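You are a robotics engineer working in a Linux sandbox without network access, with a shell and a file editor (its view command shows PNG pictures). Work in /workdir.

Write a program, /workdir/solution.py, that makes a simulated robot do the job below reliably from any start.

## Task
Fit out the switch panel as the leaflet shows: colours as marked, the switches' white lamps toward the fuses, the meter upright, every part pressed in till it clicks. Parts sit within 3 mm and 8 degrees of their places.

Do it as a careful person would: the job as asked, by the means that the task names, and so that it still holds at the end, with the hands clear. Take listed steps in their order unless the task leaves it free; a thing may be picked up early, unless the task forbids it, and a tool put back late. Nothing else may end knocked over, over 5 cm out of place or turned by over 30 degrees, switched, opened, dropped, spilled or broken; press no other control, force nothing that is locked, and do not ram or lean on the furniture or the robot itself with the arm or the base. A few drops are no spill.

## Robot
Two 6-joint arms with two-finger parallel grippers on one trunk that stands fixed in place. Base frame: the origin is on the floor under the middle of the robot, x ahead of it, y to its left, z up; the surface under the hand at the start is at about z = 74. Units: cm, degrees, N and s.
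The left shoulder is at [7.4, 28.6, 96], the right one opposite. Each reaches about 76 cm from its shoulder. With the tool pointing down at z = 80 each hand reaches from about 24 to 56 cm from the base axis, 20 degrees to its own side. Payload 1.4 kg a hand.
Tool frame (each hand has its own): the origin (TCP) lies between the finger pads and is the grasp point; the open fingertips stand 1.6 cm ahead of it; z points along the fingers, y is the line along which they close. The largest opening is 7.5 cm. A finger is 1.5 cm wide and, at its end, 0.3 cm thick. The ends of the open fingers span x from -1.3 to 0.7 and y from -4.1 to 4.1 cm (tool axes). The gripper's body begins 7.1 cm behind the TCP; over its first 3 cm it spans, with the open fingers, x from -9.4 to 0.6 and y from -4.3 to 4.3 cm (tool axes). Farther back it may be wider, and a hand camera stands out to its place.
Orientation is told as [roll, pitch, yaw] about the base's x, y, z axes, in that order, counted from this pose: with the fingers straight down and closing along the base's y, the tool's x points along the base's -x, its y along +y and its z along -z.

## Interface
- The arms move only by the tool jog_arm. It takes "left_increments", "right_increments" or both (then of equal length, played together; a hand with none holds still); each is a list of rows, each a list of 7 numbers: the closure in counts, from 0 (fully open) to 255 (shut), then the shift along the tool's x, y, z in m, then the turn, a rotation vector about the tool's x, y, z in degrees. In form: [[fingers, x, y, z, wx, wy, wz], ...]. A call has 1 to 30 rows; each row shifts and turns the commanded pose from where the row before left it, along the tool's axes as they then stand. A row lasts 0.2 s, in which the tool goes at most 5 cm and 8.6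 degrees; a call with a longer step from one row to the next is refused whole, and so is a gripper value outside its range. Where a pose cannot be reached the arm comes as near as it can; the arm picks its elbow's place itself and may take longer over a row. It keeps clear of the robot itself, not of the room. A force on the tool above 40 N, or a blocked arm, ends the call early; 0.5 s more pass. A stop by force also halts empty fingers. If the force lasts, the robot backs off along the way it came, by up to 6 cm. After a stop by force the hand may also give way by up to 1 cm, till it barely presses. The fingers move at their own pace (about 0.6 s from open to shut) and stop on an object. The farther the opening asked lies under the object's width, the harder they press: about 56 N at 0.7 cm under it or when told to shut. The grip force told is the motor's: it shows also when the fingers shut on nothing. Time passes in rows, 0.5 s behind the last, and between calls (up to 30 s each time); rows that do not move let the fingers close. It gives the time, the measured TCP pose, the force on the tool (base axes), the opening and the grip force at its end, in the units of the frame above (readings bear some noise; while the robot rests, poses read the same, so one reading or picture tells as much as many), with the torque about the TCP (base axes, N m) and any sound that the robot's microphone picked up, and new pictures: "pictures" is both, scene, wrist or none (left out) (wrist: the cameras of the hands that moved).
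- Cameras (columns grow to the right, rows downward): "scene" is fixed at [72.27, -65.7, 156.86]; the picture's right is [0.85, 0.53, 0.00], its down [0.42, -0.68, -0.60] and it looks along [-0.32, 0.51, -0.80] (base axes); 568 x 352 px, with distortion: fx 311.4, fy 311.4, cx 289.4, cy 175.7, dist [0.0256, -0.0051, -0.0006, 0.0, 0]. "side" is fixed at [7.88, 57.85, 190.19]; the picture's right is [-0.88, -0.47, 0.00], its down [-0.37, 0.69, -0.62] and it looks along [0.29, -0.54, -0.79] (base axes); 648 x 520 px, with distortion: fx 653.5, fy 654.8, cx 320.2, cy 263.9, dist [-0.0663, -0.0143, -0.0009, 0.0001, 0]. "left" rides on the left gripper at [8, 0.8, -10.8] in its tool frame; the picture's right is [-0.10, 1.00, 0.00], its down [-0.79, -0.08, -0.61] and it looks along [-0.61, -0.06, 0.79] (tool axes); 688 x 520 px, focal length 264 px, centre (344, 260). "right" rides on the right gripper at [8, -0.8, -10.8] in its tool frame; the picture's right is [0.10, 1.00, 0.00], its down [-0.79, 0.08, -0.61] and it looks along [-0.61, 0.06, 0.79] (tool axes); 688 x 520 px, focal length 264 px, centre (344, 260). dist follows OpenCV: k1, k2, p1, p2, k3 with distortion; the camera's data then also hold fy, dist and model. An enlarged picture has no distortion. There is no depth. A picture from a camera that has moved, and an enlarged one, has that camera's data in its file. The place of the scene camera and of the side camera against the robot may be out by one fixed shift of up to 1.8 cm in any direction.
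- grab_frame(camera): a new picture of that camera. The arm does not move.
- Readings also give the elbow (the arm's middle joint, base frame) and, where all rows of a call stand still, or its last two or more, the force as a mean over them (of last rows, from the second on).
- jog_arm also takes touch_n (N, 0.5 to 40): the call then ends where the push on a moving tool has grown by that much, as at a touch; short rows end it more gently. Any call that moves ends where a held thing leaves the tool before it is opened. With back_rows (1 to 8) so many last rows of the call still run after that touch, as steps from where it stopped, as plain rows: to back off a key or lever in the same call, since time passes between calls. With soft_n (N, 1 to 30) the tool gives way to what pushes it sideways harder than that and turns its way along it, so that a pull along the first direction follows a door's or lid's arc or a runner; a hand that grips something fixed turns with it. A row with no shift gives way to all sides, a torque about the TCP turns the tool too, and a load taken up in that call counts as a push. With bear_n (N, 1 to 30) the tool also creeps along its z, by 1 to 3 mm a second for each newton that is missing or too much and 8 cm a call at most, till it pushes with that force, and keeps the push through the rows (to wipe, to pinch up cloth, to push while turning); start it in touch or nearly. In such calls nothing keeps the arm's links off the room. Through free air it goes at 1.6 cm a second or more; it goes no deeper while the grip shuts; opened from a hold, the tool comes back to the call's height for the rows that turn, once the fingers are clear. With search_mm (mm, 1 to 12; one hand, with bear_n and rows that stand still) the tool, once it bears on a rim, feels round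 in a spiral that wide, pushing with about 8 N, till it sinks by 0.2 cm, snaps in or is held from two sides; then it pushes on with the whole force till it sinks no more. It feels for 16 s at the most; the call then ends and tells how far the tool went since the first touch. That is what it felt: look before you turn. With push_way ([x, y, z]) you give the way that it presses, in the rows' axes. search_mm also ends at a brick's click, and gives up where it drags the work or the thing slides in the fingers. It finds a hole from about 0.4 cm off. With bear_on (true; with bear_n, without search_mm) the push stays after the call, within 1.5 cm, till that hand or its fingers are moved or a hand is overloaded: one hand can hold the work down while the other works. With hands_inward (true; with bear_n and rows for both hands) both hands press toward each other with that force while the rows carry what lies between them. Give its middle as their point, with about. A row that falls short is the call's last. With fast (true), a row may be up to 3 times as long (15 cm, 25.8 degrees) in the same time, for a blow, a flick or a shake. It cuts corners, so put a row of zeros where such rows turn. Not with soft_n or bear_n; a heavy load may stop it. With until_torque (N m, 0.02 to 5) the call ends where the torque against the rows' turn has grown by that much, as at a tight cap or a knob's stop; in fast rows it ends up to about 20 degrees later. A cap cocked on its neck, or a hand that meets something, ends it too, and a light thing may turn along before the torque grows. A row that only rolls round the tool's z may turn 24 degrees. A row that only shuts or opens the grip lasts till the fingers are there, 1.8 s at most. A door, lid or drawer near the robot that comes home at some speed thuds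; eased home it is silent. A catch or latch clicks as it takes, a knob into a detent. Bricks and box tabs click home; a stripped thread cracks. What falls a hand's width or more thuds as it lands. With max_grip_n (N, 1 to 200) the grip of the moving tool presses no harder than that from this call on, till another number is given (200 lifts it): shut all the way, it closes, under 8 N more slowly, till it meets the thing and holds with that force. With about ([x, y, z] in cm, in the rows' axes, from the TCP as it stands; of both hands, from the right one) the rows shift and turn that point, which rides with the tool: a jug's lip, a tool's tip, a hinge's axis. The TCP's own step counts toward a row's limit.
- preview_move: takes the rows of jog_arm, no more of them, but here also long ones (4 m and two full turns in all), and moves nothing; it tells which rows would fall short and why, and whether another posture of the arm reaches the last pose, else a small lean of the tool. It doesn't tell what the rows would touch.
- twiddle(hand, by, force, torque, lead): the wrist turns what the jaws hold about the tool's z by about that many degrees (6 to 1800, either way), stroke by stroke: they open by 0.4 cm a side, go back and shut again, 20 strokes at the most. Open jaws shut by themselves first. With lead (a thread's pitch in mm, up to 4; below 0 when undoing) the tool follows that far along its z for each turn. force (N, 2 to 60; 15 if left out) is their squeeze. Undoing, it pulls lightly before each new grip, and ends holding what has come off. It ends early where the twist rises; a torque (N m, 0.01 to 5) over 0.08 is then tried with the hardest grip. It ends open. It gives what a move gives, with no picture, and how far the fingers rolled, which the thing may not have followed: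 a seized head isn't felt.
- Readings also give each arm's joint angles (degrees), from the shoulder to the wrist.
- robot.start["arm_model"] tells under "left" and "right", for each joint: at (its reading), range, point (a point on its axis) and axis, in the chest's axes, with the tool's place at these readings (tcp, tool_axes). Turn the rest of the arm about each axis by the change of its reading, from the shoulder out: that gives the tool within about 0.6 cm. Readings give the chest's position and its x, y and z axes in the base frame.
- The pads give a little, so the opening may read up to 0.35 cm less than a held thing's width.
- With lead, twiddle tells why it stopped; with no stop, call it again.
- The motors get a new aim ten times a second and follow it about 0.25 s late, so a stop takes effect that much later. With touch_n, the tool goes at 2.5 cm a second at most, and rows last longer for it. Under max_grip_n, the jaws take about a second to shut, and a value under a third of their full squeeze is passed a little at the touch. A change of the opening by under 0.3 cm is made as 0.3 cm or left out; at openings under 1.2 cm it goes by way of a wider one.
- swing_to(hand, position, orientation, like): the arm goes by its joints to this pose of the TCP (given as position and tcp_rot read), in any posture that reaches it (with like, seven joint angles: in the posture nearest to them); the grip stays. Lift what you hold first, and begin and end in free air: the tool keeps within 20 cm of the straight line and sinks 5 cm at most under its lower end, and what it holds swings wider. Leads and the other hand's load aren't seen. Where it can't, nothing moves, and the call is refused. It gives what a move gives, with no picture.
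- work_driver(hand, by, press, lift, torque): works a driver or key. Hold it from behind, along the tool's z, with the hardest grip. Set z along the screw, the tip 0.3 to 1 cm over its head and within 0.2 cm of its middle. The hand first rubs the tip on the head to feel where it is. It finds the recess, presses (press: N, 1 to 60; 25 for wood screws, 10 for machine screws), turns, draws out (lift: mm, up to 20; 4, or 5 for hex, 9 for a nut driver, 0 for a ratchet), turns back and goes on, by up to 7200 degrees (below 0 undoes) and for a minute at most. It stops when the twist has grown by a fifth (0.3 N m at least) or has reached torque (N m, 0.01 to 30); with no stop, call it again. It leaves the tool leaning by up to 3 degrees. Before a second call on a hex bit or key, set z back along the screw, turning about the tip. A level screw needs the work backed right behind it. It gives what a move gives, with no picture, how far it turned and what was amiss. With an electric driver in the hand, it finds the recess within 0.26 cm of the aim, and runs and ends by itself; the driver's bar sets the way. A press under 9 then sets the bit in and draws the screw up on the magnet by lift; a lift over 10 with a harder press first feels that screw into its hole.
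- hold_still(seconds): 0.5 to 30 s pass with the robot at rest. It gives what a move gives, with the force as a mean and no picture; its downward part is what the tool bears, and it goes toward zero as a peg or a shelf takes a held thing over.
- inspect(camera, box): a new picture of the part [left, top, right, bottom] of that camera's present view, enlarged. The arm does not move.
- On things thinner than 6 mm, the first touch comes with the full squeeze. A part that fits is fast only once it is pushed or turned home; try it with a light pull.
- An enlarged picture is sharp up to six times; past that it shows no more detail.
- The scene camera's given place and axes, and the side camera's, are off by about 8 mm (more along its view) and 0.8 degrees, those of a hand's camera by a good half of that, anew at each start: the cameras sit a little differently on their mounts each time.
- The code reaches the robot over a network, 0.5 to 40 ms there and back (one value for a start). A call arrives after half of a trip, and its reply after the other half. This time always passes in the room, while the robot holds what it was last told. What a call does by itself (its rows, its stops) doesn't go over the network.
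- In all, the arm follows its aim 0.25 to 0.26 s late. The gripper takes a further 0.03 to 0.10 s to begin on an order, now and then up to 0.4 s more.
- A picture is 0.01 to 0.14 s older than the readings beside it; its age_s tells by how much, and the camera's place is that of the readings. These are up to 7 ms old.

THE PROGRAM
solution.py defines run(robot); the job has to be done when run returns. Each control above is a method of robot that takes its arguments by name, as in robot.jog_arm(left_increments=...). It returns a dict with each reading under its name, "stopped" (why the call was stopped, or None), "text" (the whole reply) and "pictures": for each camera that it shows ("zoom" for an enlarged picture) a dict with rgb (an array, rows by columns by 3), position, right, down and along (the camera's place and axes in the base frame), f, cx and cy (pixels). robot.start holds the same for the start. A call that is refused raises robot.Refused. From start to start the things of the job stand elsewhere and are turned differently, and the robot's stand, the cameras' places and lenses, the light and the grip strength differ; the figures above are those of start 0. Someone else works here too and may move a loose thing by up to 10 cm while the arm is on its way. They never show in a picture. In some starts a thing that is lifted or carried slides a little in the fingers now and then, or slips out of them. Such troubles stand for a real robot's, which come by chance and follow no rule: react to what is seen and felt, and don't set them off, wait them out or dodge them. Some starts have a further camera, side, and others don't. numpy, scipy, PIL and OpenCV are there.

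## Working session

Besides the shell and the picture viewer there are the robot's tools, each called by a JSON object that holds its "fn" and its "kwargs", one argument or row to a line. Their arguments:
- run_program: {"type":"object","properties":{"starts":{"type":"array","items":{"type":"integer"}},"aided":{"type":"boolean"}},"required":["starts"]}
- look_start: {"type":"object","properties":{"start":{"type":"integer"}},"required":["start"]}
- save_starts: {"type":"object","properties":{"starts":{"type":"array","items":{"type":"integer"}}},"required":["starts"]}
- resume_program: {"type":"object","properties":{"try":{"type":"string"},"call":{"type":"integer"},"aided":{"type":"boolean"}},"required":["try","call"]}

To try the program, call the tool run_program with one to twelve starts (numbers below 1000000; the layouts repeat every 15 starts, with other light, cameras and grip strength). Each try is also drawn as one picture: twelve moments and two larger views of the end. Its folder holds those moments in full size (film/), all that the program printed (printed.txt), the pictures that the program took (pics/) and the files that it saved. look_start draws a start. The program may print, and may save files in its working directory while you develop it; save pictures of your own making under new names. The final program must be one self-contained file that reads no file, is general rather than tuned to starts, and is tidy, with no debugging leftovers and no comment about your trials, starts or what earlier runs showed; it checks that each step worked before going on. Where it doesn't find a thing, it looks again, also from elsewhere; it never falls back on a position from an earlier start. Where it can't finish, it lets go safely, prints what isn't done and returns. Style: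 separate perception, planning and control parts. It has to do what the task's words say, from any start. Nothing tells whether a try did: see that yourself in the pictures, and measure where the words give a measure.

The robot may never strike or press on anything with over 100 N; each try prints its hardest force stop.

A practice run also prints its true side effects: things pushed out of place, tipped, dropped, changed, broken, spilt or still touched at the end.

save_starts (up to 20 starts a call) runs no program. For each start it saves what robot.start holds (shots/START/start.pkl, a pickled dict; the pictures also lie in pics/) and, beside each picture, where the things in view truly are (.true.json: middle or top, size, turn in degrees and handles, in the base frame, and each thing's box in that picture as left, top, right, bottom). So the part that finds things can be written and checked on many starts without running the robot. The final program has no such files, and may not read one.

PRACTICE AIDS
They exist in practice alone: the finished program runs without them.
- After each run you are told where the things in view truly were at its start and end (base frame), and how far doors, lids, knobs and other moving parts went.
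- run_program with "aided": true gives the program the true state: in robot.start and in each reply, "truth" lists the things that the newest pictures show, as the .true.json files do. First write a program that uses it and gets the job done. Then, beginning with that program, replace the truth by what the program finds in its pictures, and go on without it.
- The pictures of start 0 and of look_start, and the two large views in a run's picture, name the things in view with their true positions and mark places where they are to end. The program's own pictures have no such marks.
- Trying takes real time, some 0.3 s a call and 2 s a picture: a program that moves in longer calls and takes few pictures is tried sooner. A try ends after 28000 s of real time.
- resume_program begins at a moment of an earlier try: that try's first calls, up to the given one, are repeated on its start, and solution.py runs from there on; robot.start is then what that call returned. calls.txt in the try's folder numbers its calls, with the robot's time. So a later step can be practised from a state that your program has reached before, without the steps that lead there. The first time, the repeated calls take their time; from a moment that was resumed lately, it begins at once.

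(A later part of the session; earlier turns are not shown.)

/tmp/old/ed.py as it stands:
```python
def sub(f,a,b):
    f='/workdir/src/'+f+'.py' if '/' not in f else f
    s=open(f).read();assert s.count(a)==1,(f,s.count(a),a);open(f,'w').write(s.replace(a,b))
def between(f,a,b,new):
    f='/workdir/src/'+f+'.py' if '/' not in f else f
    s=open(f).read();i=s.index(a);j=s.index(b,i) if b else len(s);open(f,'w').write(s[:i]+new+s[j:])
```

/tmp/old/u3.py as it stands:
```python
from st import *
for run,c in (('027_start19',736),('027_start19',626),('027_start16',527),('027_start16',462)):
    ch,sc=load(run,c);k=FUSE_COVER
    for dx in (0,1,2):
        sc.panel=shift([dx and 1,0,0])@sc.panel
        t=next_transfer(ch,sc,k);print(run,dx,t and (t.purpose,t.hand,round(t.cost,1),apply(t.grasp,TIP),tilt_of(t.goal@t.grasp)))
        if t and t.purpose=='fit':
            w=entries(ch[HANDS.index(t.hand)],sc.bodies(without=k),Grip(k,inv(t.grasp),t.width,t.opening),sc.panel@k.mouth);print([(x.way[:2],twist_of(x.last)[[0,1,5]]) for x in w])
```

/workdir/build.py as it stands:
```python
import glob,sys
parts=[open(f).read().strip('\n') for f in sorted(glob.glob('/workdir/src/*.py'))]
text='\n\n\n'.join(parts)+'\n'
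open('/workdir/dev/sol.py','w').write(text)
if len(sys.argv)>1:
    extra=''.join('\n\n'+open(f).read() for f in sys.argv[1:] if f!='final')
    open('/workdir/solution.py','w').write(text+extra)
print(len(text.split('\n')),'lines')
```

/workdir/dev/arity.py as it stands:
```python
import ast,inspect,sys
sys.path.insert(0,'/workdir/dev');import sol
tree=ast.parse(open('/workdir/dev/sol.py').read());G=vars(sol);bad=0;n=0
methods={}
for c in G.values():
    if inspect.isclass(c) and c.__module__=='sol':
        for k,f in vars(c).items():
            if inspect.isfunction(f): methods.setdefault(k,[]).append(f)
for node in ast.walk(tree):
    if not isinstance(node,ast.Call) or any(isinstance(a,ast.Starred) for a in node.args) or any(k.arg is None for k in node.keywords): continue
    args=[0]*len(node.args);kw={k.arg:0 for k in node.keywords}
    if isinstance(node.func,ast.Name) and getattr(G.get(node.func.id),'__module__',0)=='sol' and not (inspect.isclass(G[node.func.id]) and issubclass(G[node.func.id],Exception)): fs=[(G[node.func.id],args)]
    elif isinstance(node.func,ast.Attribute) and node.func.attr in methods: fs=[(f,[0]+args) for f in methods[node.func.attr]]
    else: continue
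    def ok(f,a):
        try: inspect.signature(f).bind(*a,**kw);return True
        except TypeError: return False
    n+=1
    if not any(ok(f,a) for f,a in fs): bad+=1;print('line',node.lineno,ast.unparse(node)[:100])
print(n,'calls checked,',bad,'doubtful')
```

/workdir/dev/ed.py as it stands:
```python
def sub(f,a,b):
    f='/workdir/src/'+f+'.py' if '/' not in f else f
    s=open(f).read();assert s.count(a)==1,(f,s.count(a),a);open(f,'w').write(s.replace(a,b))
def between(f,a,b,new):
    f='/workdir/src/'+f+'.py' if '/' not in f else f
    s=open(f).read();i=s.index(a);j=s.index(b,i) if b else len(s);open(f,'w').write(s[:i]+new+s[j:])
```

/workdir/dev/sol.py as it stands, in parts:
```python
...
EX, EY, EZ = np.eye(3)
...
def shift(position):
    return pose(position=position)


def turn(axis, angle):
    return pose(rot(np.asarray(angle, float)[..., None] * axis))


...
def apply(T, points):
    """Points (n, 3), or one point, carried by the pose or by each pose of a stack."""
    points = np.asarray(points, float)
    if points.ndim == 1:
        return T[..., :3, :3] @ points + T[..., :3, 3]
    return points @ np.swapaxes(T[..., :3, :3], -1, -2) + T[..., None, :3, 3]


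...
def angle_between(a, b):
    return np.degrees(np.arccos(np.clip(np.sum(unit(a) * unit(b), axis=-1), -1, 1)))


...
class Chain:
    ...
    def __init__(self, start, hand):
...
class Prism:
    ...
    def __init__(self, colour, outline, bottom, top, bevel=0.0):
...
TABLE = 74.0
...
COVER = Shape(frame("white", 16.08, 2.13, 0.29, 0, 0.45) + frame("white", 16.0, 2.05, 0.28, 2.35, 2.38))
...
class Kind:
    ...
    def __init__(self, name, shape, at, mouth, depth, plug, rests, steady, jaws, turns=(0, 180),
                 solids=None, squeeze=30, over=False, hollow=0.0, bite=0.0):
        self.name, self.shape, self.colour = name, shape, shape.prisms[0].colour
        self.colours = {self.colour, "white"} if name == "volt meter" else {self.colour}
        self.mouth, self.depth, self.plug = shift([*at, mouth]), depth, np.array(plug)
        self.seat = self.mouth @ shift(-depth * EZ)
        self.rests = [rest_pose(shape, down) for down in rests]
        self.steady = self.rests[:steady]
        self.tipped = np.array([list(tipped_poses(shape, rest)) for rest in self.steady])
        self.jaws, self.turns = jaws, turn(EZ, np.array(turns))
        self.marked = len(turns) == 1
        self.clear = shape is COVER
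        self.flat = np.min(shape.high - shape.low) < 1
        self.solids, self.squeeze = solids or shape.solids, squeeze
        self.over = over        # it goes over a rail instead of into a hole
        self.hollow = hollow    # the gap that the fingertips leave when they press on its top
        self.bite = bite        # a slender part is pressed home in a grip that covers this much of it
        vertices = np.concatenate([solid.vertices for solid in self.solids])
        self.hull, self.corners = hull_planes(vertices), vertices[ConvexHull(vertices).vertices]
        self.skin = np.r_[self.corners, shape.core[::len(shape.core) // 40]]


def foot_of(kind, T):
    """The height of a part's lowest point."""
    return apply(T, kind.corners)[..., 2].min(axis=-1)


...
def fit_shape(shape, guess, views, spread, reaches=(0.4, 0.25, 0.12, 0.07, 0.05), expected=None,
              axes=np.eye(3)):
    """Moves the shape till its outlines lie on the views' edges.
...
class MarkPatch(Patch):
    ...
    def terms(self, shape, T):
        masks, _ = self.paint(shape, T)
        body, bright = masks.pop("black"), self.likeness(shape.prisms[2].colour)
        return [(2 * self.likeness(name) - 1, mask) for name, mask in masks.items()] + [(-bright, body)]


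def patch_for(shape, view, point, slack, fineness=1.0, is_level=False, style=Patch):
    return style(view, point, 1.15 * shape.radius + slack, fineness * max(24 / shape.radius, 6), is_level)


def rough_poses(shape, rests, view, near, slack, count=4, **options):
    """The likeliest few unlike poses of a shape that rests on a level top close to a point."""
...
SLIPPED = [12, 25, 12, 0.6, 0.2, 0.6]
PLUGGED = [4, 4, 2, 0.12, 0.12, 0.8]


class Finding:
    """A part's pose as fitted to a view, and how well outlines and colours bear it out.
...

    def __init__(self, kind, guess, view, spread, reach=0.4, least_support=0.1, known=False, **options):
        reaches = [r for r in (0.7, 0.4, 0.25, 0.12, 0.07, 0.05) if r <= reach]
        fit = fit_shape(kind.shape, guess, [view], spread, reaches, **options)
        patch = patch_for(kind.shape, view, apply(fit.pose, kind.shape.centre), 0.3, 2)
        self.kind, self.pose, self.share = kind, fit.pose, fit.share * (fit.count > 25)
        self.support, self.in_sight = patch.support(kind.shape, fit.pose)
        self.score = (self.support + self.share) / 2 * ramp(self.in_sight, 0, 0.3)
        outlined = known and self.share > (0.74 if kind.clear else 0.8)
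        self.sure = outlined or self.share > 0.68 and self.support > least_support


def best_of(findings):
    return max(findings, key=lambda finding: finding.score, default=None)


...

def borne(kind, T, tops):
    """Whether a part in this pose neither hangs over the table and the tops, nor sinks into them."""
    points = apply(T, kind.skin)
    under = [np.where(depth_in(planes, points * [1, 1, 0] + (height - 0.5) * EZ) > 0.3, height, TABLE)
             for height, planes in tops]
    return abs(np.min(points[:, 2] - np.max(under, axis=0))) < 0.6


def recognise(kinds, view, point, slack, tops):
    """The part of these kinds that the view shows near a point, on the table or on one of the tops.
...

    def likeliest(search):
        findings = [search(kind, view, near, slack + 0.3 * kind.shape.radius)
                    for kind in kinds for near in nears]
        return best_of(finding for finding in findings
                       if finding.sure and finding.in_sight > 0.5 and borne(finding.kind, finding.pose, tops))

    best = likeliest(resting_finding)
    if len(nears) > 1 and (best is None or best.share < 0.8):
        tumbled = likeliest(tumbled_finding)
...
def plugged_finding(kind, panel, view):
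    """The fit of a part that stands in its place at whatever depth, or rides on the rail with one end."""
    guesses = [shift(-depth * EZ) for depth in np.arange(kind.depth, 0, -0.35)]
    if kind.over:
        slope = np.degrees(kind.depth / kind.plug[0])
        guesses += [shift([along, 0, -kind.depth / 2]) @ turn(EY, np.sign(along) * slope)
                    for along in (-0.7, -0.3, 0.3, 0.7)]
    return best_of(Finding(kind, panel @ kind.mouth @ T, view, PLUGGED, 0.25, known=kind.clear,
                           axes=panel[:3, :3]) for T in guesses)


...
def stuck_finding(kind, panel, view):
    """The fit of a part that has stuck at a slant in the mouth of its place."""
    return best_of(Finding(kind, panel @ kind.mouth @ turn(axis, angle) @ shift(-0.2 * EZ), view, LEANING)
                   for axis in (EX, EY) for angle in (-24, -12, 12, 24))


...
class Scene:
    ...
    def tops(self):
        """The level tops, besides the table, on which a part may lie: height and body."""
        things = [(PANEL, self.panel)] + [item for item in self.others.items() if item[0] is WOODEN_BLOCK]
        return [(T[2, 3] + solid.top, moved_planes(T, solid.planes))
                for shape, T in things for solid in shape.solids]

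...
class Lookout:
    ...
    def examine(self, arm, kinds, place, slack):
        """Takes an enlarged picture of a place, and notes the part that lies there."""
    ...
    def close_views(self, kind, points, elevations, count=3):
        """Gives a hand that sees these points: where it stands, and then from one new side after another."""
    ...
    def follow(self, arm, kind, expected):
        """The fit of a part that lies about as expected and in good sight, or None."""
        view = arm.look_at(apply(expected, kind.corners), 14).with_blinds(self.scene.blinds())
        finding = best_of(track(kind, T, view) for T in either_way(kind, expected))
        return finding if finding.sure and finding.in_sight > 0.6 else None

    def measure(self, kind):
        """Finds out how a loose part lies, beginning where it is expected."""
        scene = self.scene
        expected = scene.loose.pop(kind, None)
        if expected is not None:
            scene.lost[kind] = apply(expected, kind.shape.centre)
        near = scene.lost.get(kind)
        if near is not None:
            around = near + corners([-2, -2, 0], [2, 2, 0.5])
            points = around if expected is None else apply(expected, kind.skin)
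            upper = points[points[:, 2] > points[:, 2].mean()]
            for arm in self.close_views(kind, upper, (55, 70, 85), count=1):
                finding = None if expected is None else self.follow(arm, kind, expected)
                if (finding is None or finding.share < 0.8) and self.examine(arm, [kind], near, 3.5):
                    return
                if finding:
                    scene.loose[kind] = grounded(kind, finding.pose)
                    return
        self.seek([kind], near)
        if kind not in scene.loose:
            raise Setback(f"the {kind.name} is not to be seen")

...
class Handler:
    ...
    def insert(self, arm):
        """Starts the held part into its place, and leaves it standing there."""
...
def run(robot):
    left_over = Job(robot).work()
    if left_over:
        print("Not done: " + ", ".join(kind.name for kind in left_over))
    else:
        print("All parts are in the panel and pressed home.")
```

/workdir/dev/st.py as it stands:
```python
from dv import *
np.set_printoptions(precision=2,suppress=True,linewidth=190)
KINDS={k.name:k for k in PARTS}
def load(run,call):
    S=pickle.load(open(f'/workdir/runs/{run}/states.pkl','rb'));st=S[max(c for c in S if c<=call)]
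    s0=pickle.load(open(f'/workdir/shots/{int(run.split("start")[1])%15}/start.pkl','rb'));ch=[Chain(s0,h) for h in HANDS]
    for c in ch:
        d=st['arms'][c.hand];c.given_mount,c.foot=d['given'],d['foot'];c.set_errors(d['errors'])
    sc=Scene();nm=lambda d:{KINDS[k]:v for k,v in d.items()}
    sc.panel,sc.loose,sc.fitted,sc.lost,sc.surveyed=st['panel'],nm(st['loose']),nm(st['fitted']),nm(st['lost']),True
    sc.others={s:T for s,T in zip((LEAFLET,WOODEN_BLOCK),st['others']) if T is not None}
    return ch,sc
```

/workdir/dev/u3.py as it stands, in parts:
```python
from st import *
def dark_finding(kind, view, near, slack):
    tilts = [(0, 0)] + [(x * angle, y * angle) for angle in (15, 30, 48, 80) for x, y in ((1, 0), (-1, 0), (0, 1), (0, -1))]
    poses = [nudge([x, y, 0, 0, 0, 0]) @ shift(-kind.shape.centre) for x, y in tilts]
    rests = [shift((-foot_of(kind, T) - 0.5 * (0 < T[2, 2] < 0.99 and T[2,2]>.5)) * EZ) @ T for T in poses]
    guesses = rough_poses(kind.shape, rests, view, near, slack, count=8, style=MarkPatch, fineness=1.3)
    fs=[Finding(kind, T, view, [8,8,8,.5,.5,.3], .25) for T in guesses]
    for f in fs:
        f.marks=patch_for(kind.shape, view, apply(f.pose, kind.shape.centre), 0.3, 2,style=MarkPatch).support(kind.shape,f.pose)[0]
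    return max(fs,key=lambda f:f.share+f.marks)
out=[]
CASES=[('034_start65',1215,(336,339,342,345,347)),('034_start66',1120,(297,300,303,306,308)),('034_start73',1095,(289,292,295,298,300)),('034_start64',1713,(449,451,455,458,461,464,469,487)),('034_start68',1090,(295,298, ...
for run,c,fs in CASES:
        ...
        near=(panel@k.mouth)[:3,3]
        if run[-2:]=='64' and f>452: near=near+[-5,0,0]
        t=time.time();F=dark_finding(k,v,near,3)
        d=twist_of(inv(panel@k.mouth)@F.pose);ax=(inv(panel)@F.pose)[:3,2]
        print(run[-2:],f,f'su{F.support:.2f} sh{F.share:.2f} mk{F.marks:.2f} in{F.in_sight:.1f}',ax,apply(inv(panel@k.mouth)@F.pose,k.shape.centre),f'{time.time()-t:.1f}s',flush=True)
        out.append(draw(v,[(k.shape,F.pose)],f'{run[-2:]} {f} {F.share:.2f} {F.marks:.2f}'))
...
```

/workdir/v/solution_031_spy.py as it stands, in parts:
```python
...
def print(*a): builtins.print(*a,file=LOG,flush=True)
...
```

View /workdir/v/a.png

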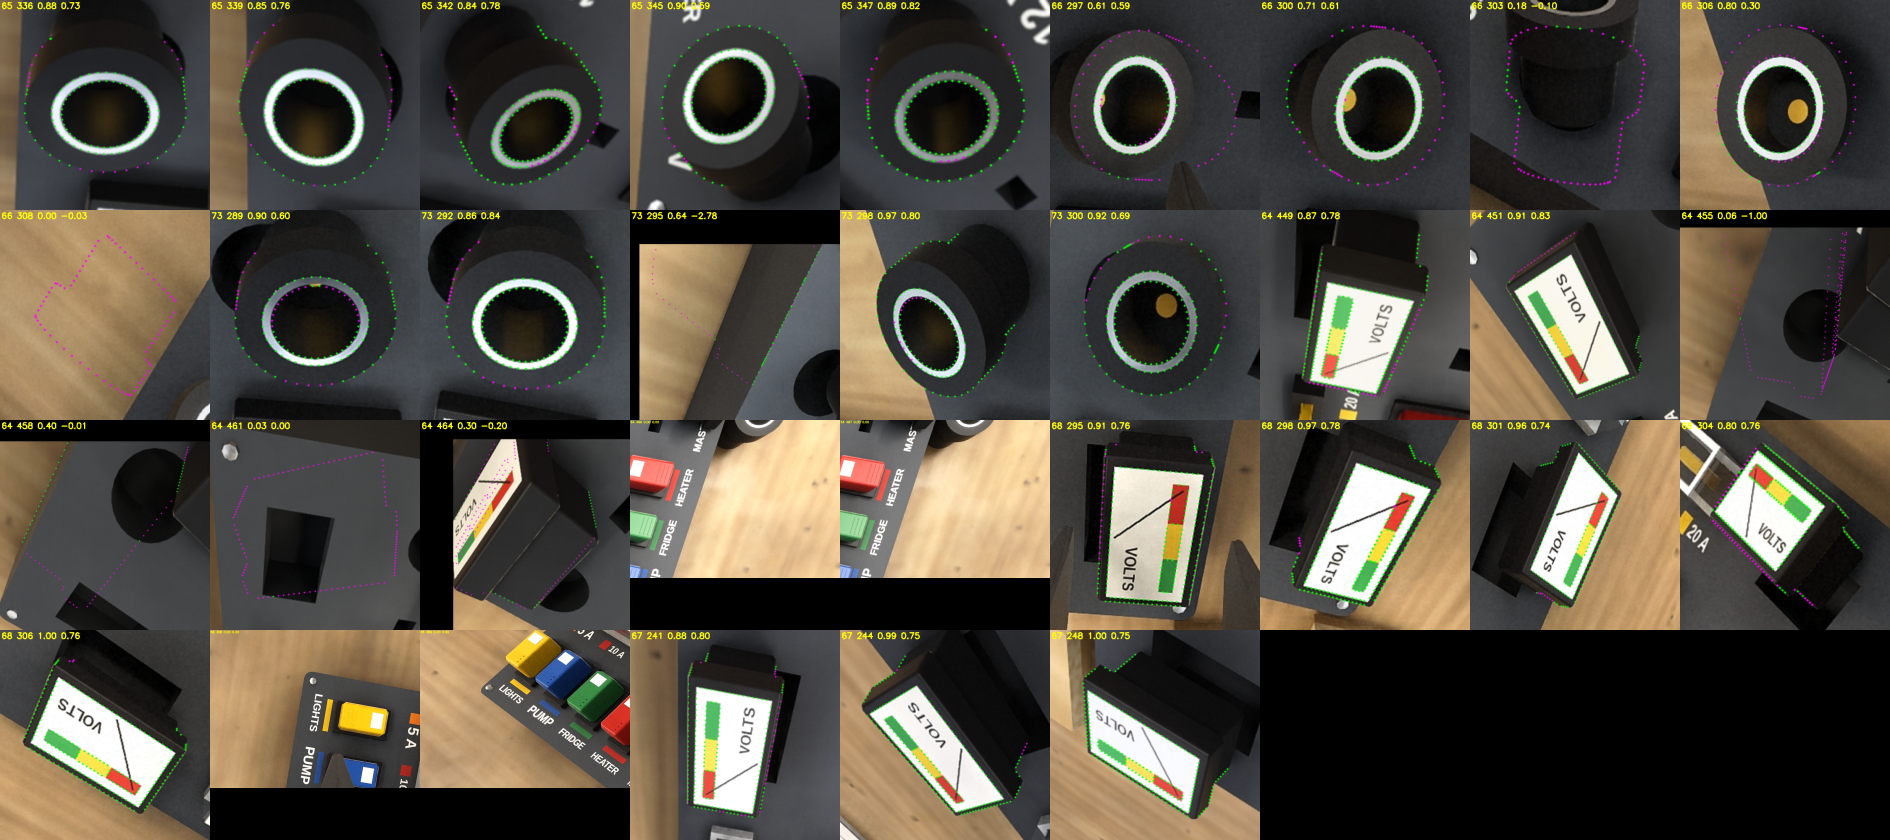

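```bash
cd /workdir && python3 - <<'E'
import sys;sys.path.insert(0,'/workdir/dev')
from ed import *
sub('e_vision','''for name, mask in masks.items()] + [(-bright, body)]
''','''for name, mask in masks.items()] + [(-bright, body)]

    def slide(self, shape, T):
        facing = angle_between(T[:3, 2], self.eye - apply(T, shape.centre)) < 70
        return super().slide(shape, T) if facing else (-np.inf, T)
''')
sub('d_catalogue','''        self.clear = shape is COVER
''','''        self.clear, self.dark = shape is COVER, self.colour == "black"
''')
sub('f3_recognising','''PLUGGED = [4, 4, 2, 0.12, 0.12, 0.8]
''','''PLUGGED = [4, 4, 2, 0.12, 0.12, 0.8]
PROPPED = [8, 8, 8, 0.5, 0.5, 0.3]
''')
sub('f3_recognising','''    def __init__(self, kind, guess, view, spread, reach=0.4, least_support=0.1, known=False, **options):
        reaches = [r for r in (0.7, 0.4, 0.25, 0.12, 0.07, 0.05) if r <= reach]
        fit = fit_shape(kind.shape, guess, [view], spread, reaches, **options)
        patch = patch_for(kind.shape, view, apply(fit.pose, kind.shape.centre), 0.3, 2)
''','''    def __init__(self, kind, guess, view, spread, reach=0.4, least_share=0.68, least_support=0.1,
                 known=False, style=Patch, **options):
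        reaches = [r for r in (0.7, 0.4, 0.25, 0.12, 0.07, 0.05) if r <= reach]
        fit = fit_shape(kind.shape, guess, [view], spread, reaches, **options)
        patch = patch_for(kind.shape, view, apply(fit.pose, kind.shape.centre), 0.3, 2, style=style)
''')
sub('f3_recognising','self.share > 0.68 and self.support > least_support','self.share > least_share and self.support > least_support')
sub('f3_recognising','''def borne(kind, T, tops):''','''def dark_finding(kind, view, near, slack):
    """Like resting_finding, but of a black part on the panel, where it may have tilted into a hole."""
    poses = [turn(axis, angle) @ shift(-kind.shape.centre)
             for angle in (15, 30, 48, 80) for axis in (EX, -EX, EY, -EY)]
    rests = [kind.rests[0]] + [shift(-(foot_of(kind, T) + 0.7 * (T[2, 2] > 0.5)) * EZ) @ T for T in poses]
    guesses = rough_poses(kind.shape, rests, view, near, slack, count=8, fineness=1.3, style=MarkPatch)
    return best_of(Finding(kind, T, view, PROPPED, 0.25, least_support=0.25, style=MarkPatch)
                   for T in guesses)


def borne(kind, T, tops):''')
sub('f3_recognising','''    return abs(np.min(points[:, 2] - np.max(under, axis=0))) < 0.6
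''','''    return (-1.3 if kind.dark else -0.6) < np.min(points[:, 2] - np.max(under, axis=0)) < 0.6
''')
sub('f3_recognising','''    def likeliest(search):
        findings = [search(kind, view, near, slack + 0.3 * kind.shape.radius)
                    for kind in kinds for near in nears]
        return best_of(finding for finding in findings
                       if finding.sure and finding.in_sight > 0.5 and borne(finding.kind, finding.pose, tops))

    best = likeliest(resting_finding)
''','''    def likeliest(*searches):
        findings = [search(kind, view, near, slack + 0.3 * kind.shape.radius)
                    for search in searches for kind in kinds for near in nears
                    if (search is dark_finding) == (kind.dark and near[2] > TABLE + 3)]
        return best_of(finding for finding in findings
                       if finding.sure and finding.in_sight > 0.5 and borne(finding.kind, finding.pose, tops))

    best = likeliest(resting_finding, dark_finding)
''')
sub('f3_recognising','''    return best_of(Finding(kind, panel @ kind.mouth @ T, view, PLUGGED, 0.25, known=kind.clear,
                           axes=panel[:3, :3]) for T in guesses)
''','''    return best_of(Finding(kind, panel @ kind.mouth @ T, view, PLUGGED, 0.25, 0.82 if kind.dark else 0.68,
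                           known=kind.clear, axes=panel[:3, :3]) for T in guesses)
''')
sub('f3_recognising','''in the mouth of its place."""
    return best_of(Finding(kind, panel @ kind.mouth @ turn(axis''','''in the mouth of its place."""
    if kind.dark:
        return dark_finding(kind, view, (panel @ kind.mouth)[:3, 3], 3)
    return best_of(Finding(kind, panel @ kind.mouth @ turn(axis''')
sub('i_looking','''            for arm in self.close_views(kind, upper, (55, 70, 85), count=1):
                finding = None if expected is None else self.follow(arm, kind, expected)
                if (finding is None or finding.share < 0.8) and self.examine(arm, [kind], near, 3.5):
''','''            count, slack = (3, 8) if kind.dark and near[2] > TABLE + 3 else (1, 3.5)
            for arm in self.close_views(kind, upper, (55, 70, 85), count):
                finding = None if expected is None else self.follow(arm, kind, expected)
                if (finding is None or finding.share < 0.8) and self.examine(arm, [kind], near, slack):
''')
E
python3 build.py; cd dev; python3 - <<'E'
import re
s=open('u3.py').read()
s=s[:s.index('def dark_finding')]+s[s.index('out=[]'):]
s=s.replace('{F.marks:.2f}','{F.sure}')
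s=s.replace("t=time.time();F=dark_finding(k,v,near,3)","t=time.time();F=recognise([k],v,near+.6*EZ,8,sc.tops())\n        if F is None: print(run[-2:],f,'none');continue")
s=s.replace("if run[-2:]=='64' and f>452: near=near+[-5,0,0]","")
s=s.replace("(449,451,455,458,461,464,469,487)","(449,451,455,464,466)").replace("(295,298,301,304,306,361,368,386)","(295,304,306)").replace("(241,244,248)","(241,)").replace("(336,339,342,345,347)","(336,347)")
open('u3.py','w').write(s)
E
python3 u3.py
```

```text
2879 lines
65 336 su0.71 sh0.89 mkTrue in1.0 [ 0.01 -0.01  1.  ] [ 0.74 -0.94  1.5 ] 5.6s
65 347 su0.82 sh0.89 mkTrue in1.0 [-0.  0.  1.] [ 0.69 -0.95  1.45] 3.5s
66 297 su0.62 sh0.79 mkTrue in1.0 [-0.41 -0.42  0.81] [-0.31 -0.37  1.01] 7.5s
66 300 su0.75 sh0.71 mkTrue in1.0 [-0.41 -0.42  0.81] [-0.31 -0.37  1.  ] 8.9s
66 303 none
66 306 su0.57 sh0.80 mkTrue in1.0 [-0.4  -0.39  0.83] [-0.42 -0.39  0.96] 5.0s
66 308 none
73 289 su0.58 sh0.90 mkTrue in1.0 [0. 0. 1.] [-1.18 -0.63  1.48] 3.5s
73 292 su0.85 sh0.86 mkTrue in1.0 [ 0. -0.  1.] [-1.18 -0.6   1.45] 3.4s
73 295 none
73 298 su0.82 sh0.96 mkTrue in1.0 [0. 0. 1.] [-1.07 -0.59  1.42] 5.3s
73 300 su0.69 sh0.92 mkTrue in1.0 [ 0.01 -0.01  1.  ] [-1.21 -0.63  1.47] 3.8s
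64 449 su0.78 sh0.88 mkTrue in1.0 [ 0.01 -0.    1.  ] [ 0.13 -1.09  1.23] 5.4s
64 451 su0.84 sh0.91 mkTrue in1.0 [ 0.01 -0.    1.  ] [ 0.27 -0.96  1.18] 3.5s
64 455 none
64 464 none
64 466 none
68 295 su0.76 sh0.92 mkTrue in1.0 [-0.01  0.01  1.  ] [-0.46  0.9   1.17] 3.7s
68 304 su0.77 sh0.83 mkTrue in1.0 [0.01 0.   1.  ] [-1.09  0.91  1.05] 3.2s
68 306 su0.77 sh1.00 mkTrue in1.0 [-0.01  0.    1.  ] [-0.54  0.95  1.14] 3.7s
67 241 su0.80 sh0.89 mkTrue in1.0 [0.01 0.01 1.  ] [0.31 0.89 1.13] 5.7s
```

```bash
cd /workdir && python3 build.py && python3 dev/names.py; python3 dev/arity.py; wc -l src/*; ls runs | tail -15
```

```text
2879 lines
undefined []
unused []
unread attrs []
long lines 0
1002 calls checked, 0 doubtful
   108 src/a_geometry.py
   128 src/b_kinematics.py
   120 src/c_models.py
   199 src/d_catalogue.py
   303 src/e_vision.py
    88 src/f1_calibration.py
   104 src/f2_finding.py
   201 src/f3_recognising.py
   151 src/g1_routes.py
   130 src/g2_grasps.py
   327 src/g3_transfers.py
   160 src/g4_touches.py
   193 src/h_control.py
   275 src/i_looking.py
   240 src/j_handling.py
   123 src/k_job.py
  2850 total
033_start73
033_start74
033_start75
034_start64
034_start65
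034_start66
034_start67
034_start68
034_start69
034_start70
034_start71
034_start72
034_start73
034_start74
034_start75
```

```bash
cd /workdir && cat src/k_job.py
```

```text
# =============================================================================================
# The job: from the first look to the last part
# =============================================================================================


class Job:
    """Takes the parts to their places in the leaflet's order, and gets over setbacks on the way."""

    def __init__(self, robot):
        self.lookout = Lookout(robot)
        self.handler = Handler(self.lookout)
        self.scene, self.chains, self.arms = self.lookout.scene, self.lookout.chains, self.lookout.arms
        self.troubles = (Setback, robot.Refused, ValueError, LookupError, cv2.error)
        self.doubts = {kind: [] for kind in PARTS}
        self.done = set()

    def works(self, step, *arguments):
        try:
            step(*arguments)
            return True
        except self.troubles as trouble:
            print(f"Setback: {trouble}")
            return False

    def attempt(self, step, *arguments):
        """Carries out a step and tells whether it worked; if not, frees the hands and checks the panel."""
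        if self.works(step, *arguments):
            return True
        for arm in sorted(self.arms.values(), key=lambda arm: arm is not self.lookout.active):
            any(self.works(self.handler.free_hand, arm) for _ in range(3))
        if self.scene.surveyed:
            self.works(self.lookout.seek_panel, 0.6)
        return False

    def survey(self):
        self.lookout.stand_by()
        self.lookout.calibrate_arms()
        self.lookout.survey_furniture()
        self.lookout.seek(PARTS)
        self.scene.surveyed = True

    def carry(self, kind, transfer):
        arm = self.arms[transfer.hand]
        self.doubts[kind].append((transfer.hand, transfer.grasp))
        self.handler.pick(arm, kind, transfer)
        if transfer.purpose == "fit":
            self.handler.insert(arm)
        else:
            self.handler.put_down(arm, transfer.goal)
        self.doubts[kind].pop()

    def drag(self, kind, touch):
        """Drags a part, and looks whether it came along."""
        start = self.scene.loose[kind]
        self.doubts[kind].append((touch.hand, inv(start) @ shift(touch.point) @ touch.stance))
        self.handler.drag(kind, touch)
        self.lookout.measure(kind)
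        if np.linalg.norm(top_of(kind, self.scene.loose[kind]) - touch.point) > np.linalg.norm(touch.way) / 2:
            self.doubts[kind].pop()

    def advance(self, kind, staged=False):
        """Takes a loose part one step toward its place, or a neighbour out of the way."""
        self.lookout.measure(kind)
        staged = staged or not on_table(kind, self.scene.loose[kind])
        move = next_move(self.chains, self.scene, kind, self.doubts[kind], staged)
        other = cost_of(move) > 8 and in_the_way(self.chains, self.scene, kind, cost_of(move))
        if other:
            self.lookout.measure(other)
            kind, move = other, next_move(self.chains, self.scene, other, self.doubts[other], staged=True)
        if move is None:
            raise Setback(f"there is no way to take the {kind.name}")
        if isinstance(move, Touch):
            self.drag(kind, move)
        else:
            self.carry(kind, move)

    def clear_ahead(self):
        """Fetches the parts that those before them, once in the panel, would put out of reach."""
        for kind in PARTS[1:]:
            for _ in range(3):
                if not shut_in(self.chains, self.scene, kind):
                    break
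                self.attempt(self.advance, kind, True)

    def push_home(self, kind):
        self.lookout.measure_fitted(kind)
        self.handler.press(kind)

    def clicks(self):
        return sum(arm.clicks for arm in self.arms.values())

    def fit(self, kind):
        """Works on a part till it has clicked home or hope is gone; one that stays proud is put in anew."""
        scene, presses, searches = self.scene, 0, 0
        for _ in range(24):
            clicks, standing = self.clicks(), kind in scene.fitted
            self.attempt(self.push_home if standing else self.advance, kind)
            if kind in scene.fitted and self.clicks() > clicks:
                scene.fitted[kind] = kind.seat
                self.done.add(kind)
            presses = presses + 1 if standing else 0
            searches = 0 if kind in scene.loose or kind in scene.fitted else searches + 1
            if kind in self.done or presses > 5 or searches > 3:
                return
            if presses > 3 and kind in scene.fitted and scene.fitted[kind][2, 3] > kind.seat[2, 3] + 0.3:
                scene.loose[kind] = scene.panel @ scene.fitted.pop(kind)

    def work(self):
        if any(self.attempt(self.survey) for _ in range(3)):
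            self.clear_ahead()
            for kind in PARTS:
                if kind is not FUSE_COVER or all(fuse in self.scene.fitted for fuse in FUSES):
                    self.fit(kind)
        self.attempt(self.lookout.park)
        return [kind for kind in PARTS if kind not in self.done]


def run(robot):
    left_over = Job(robot).work()
    if left_over:
        print("Not done: " + ", ".join(kind.name for kind in left_over))
    else:
        print("All parts are in the panel and pressed home.")
```

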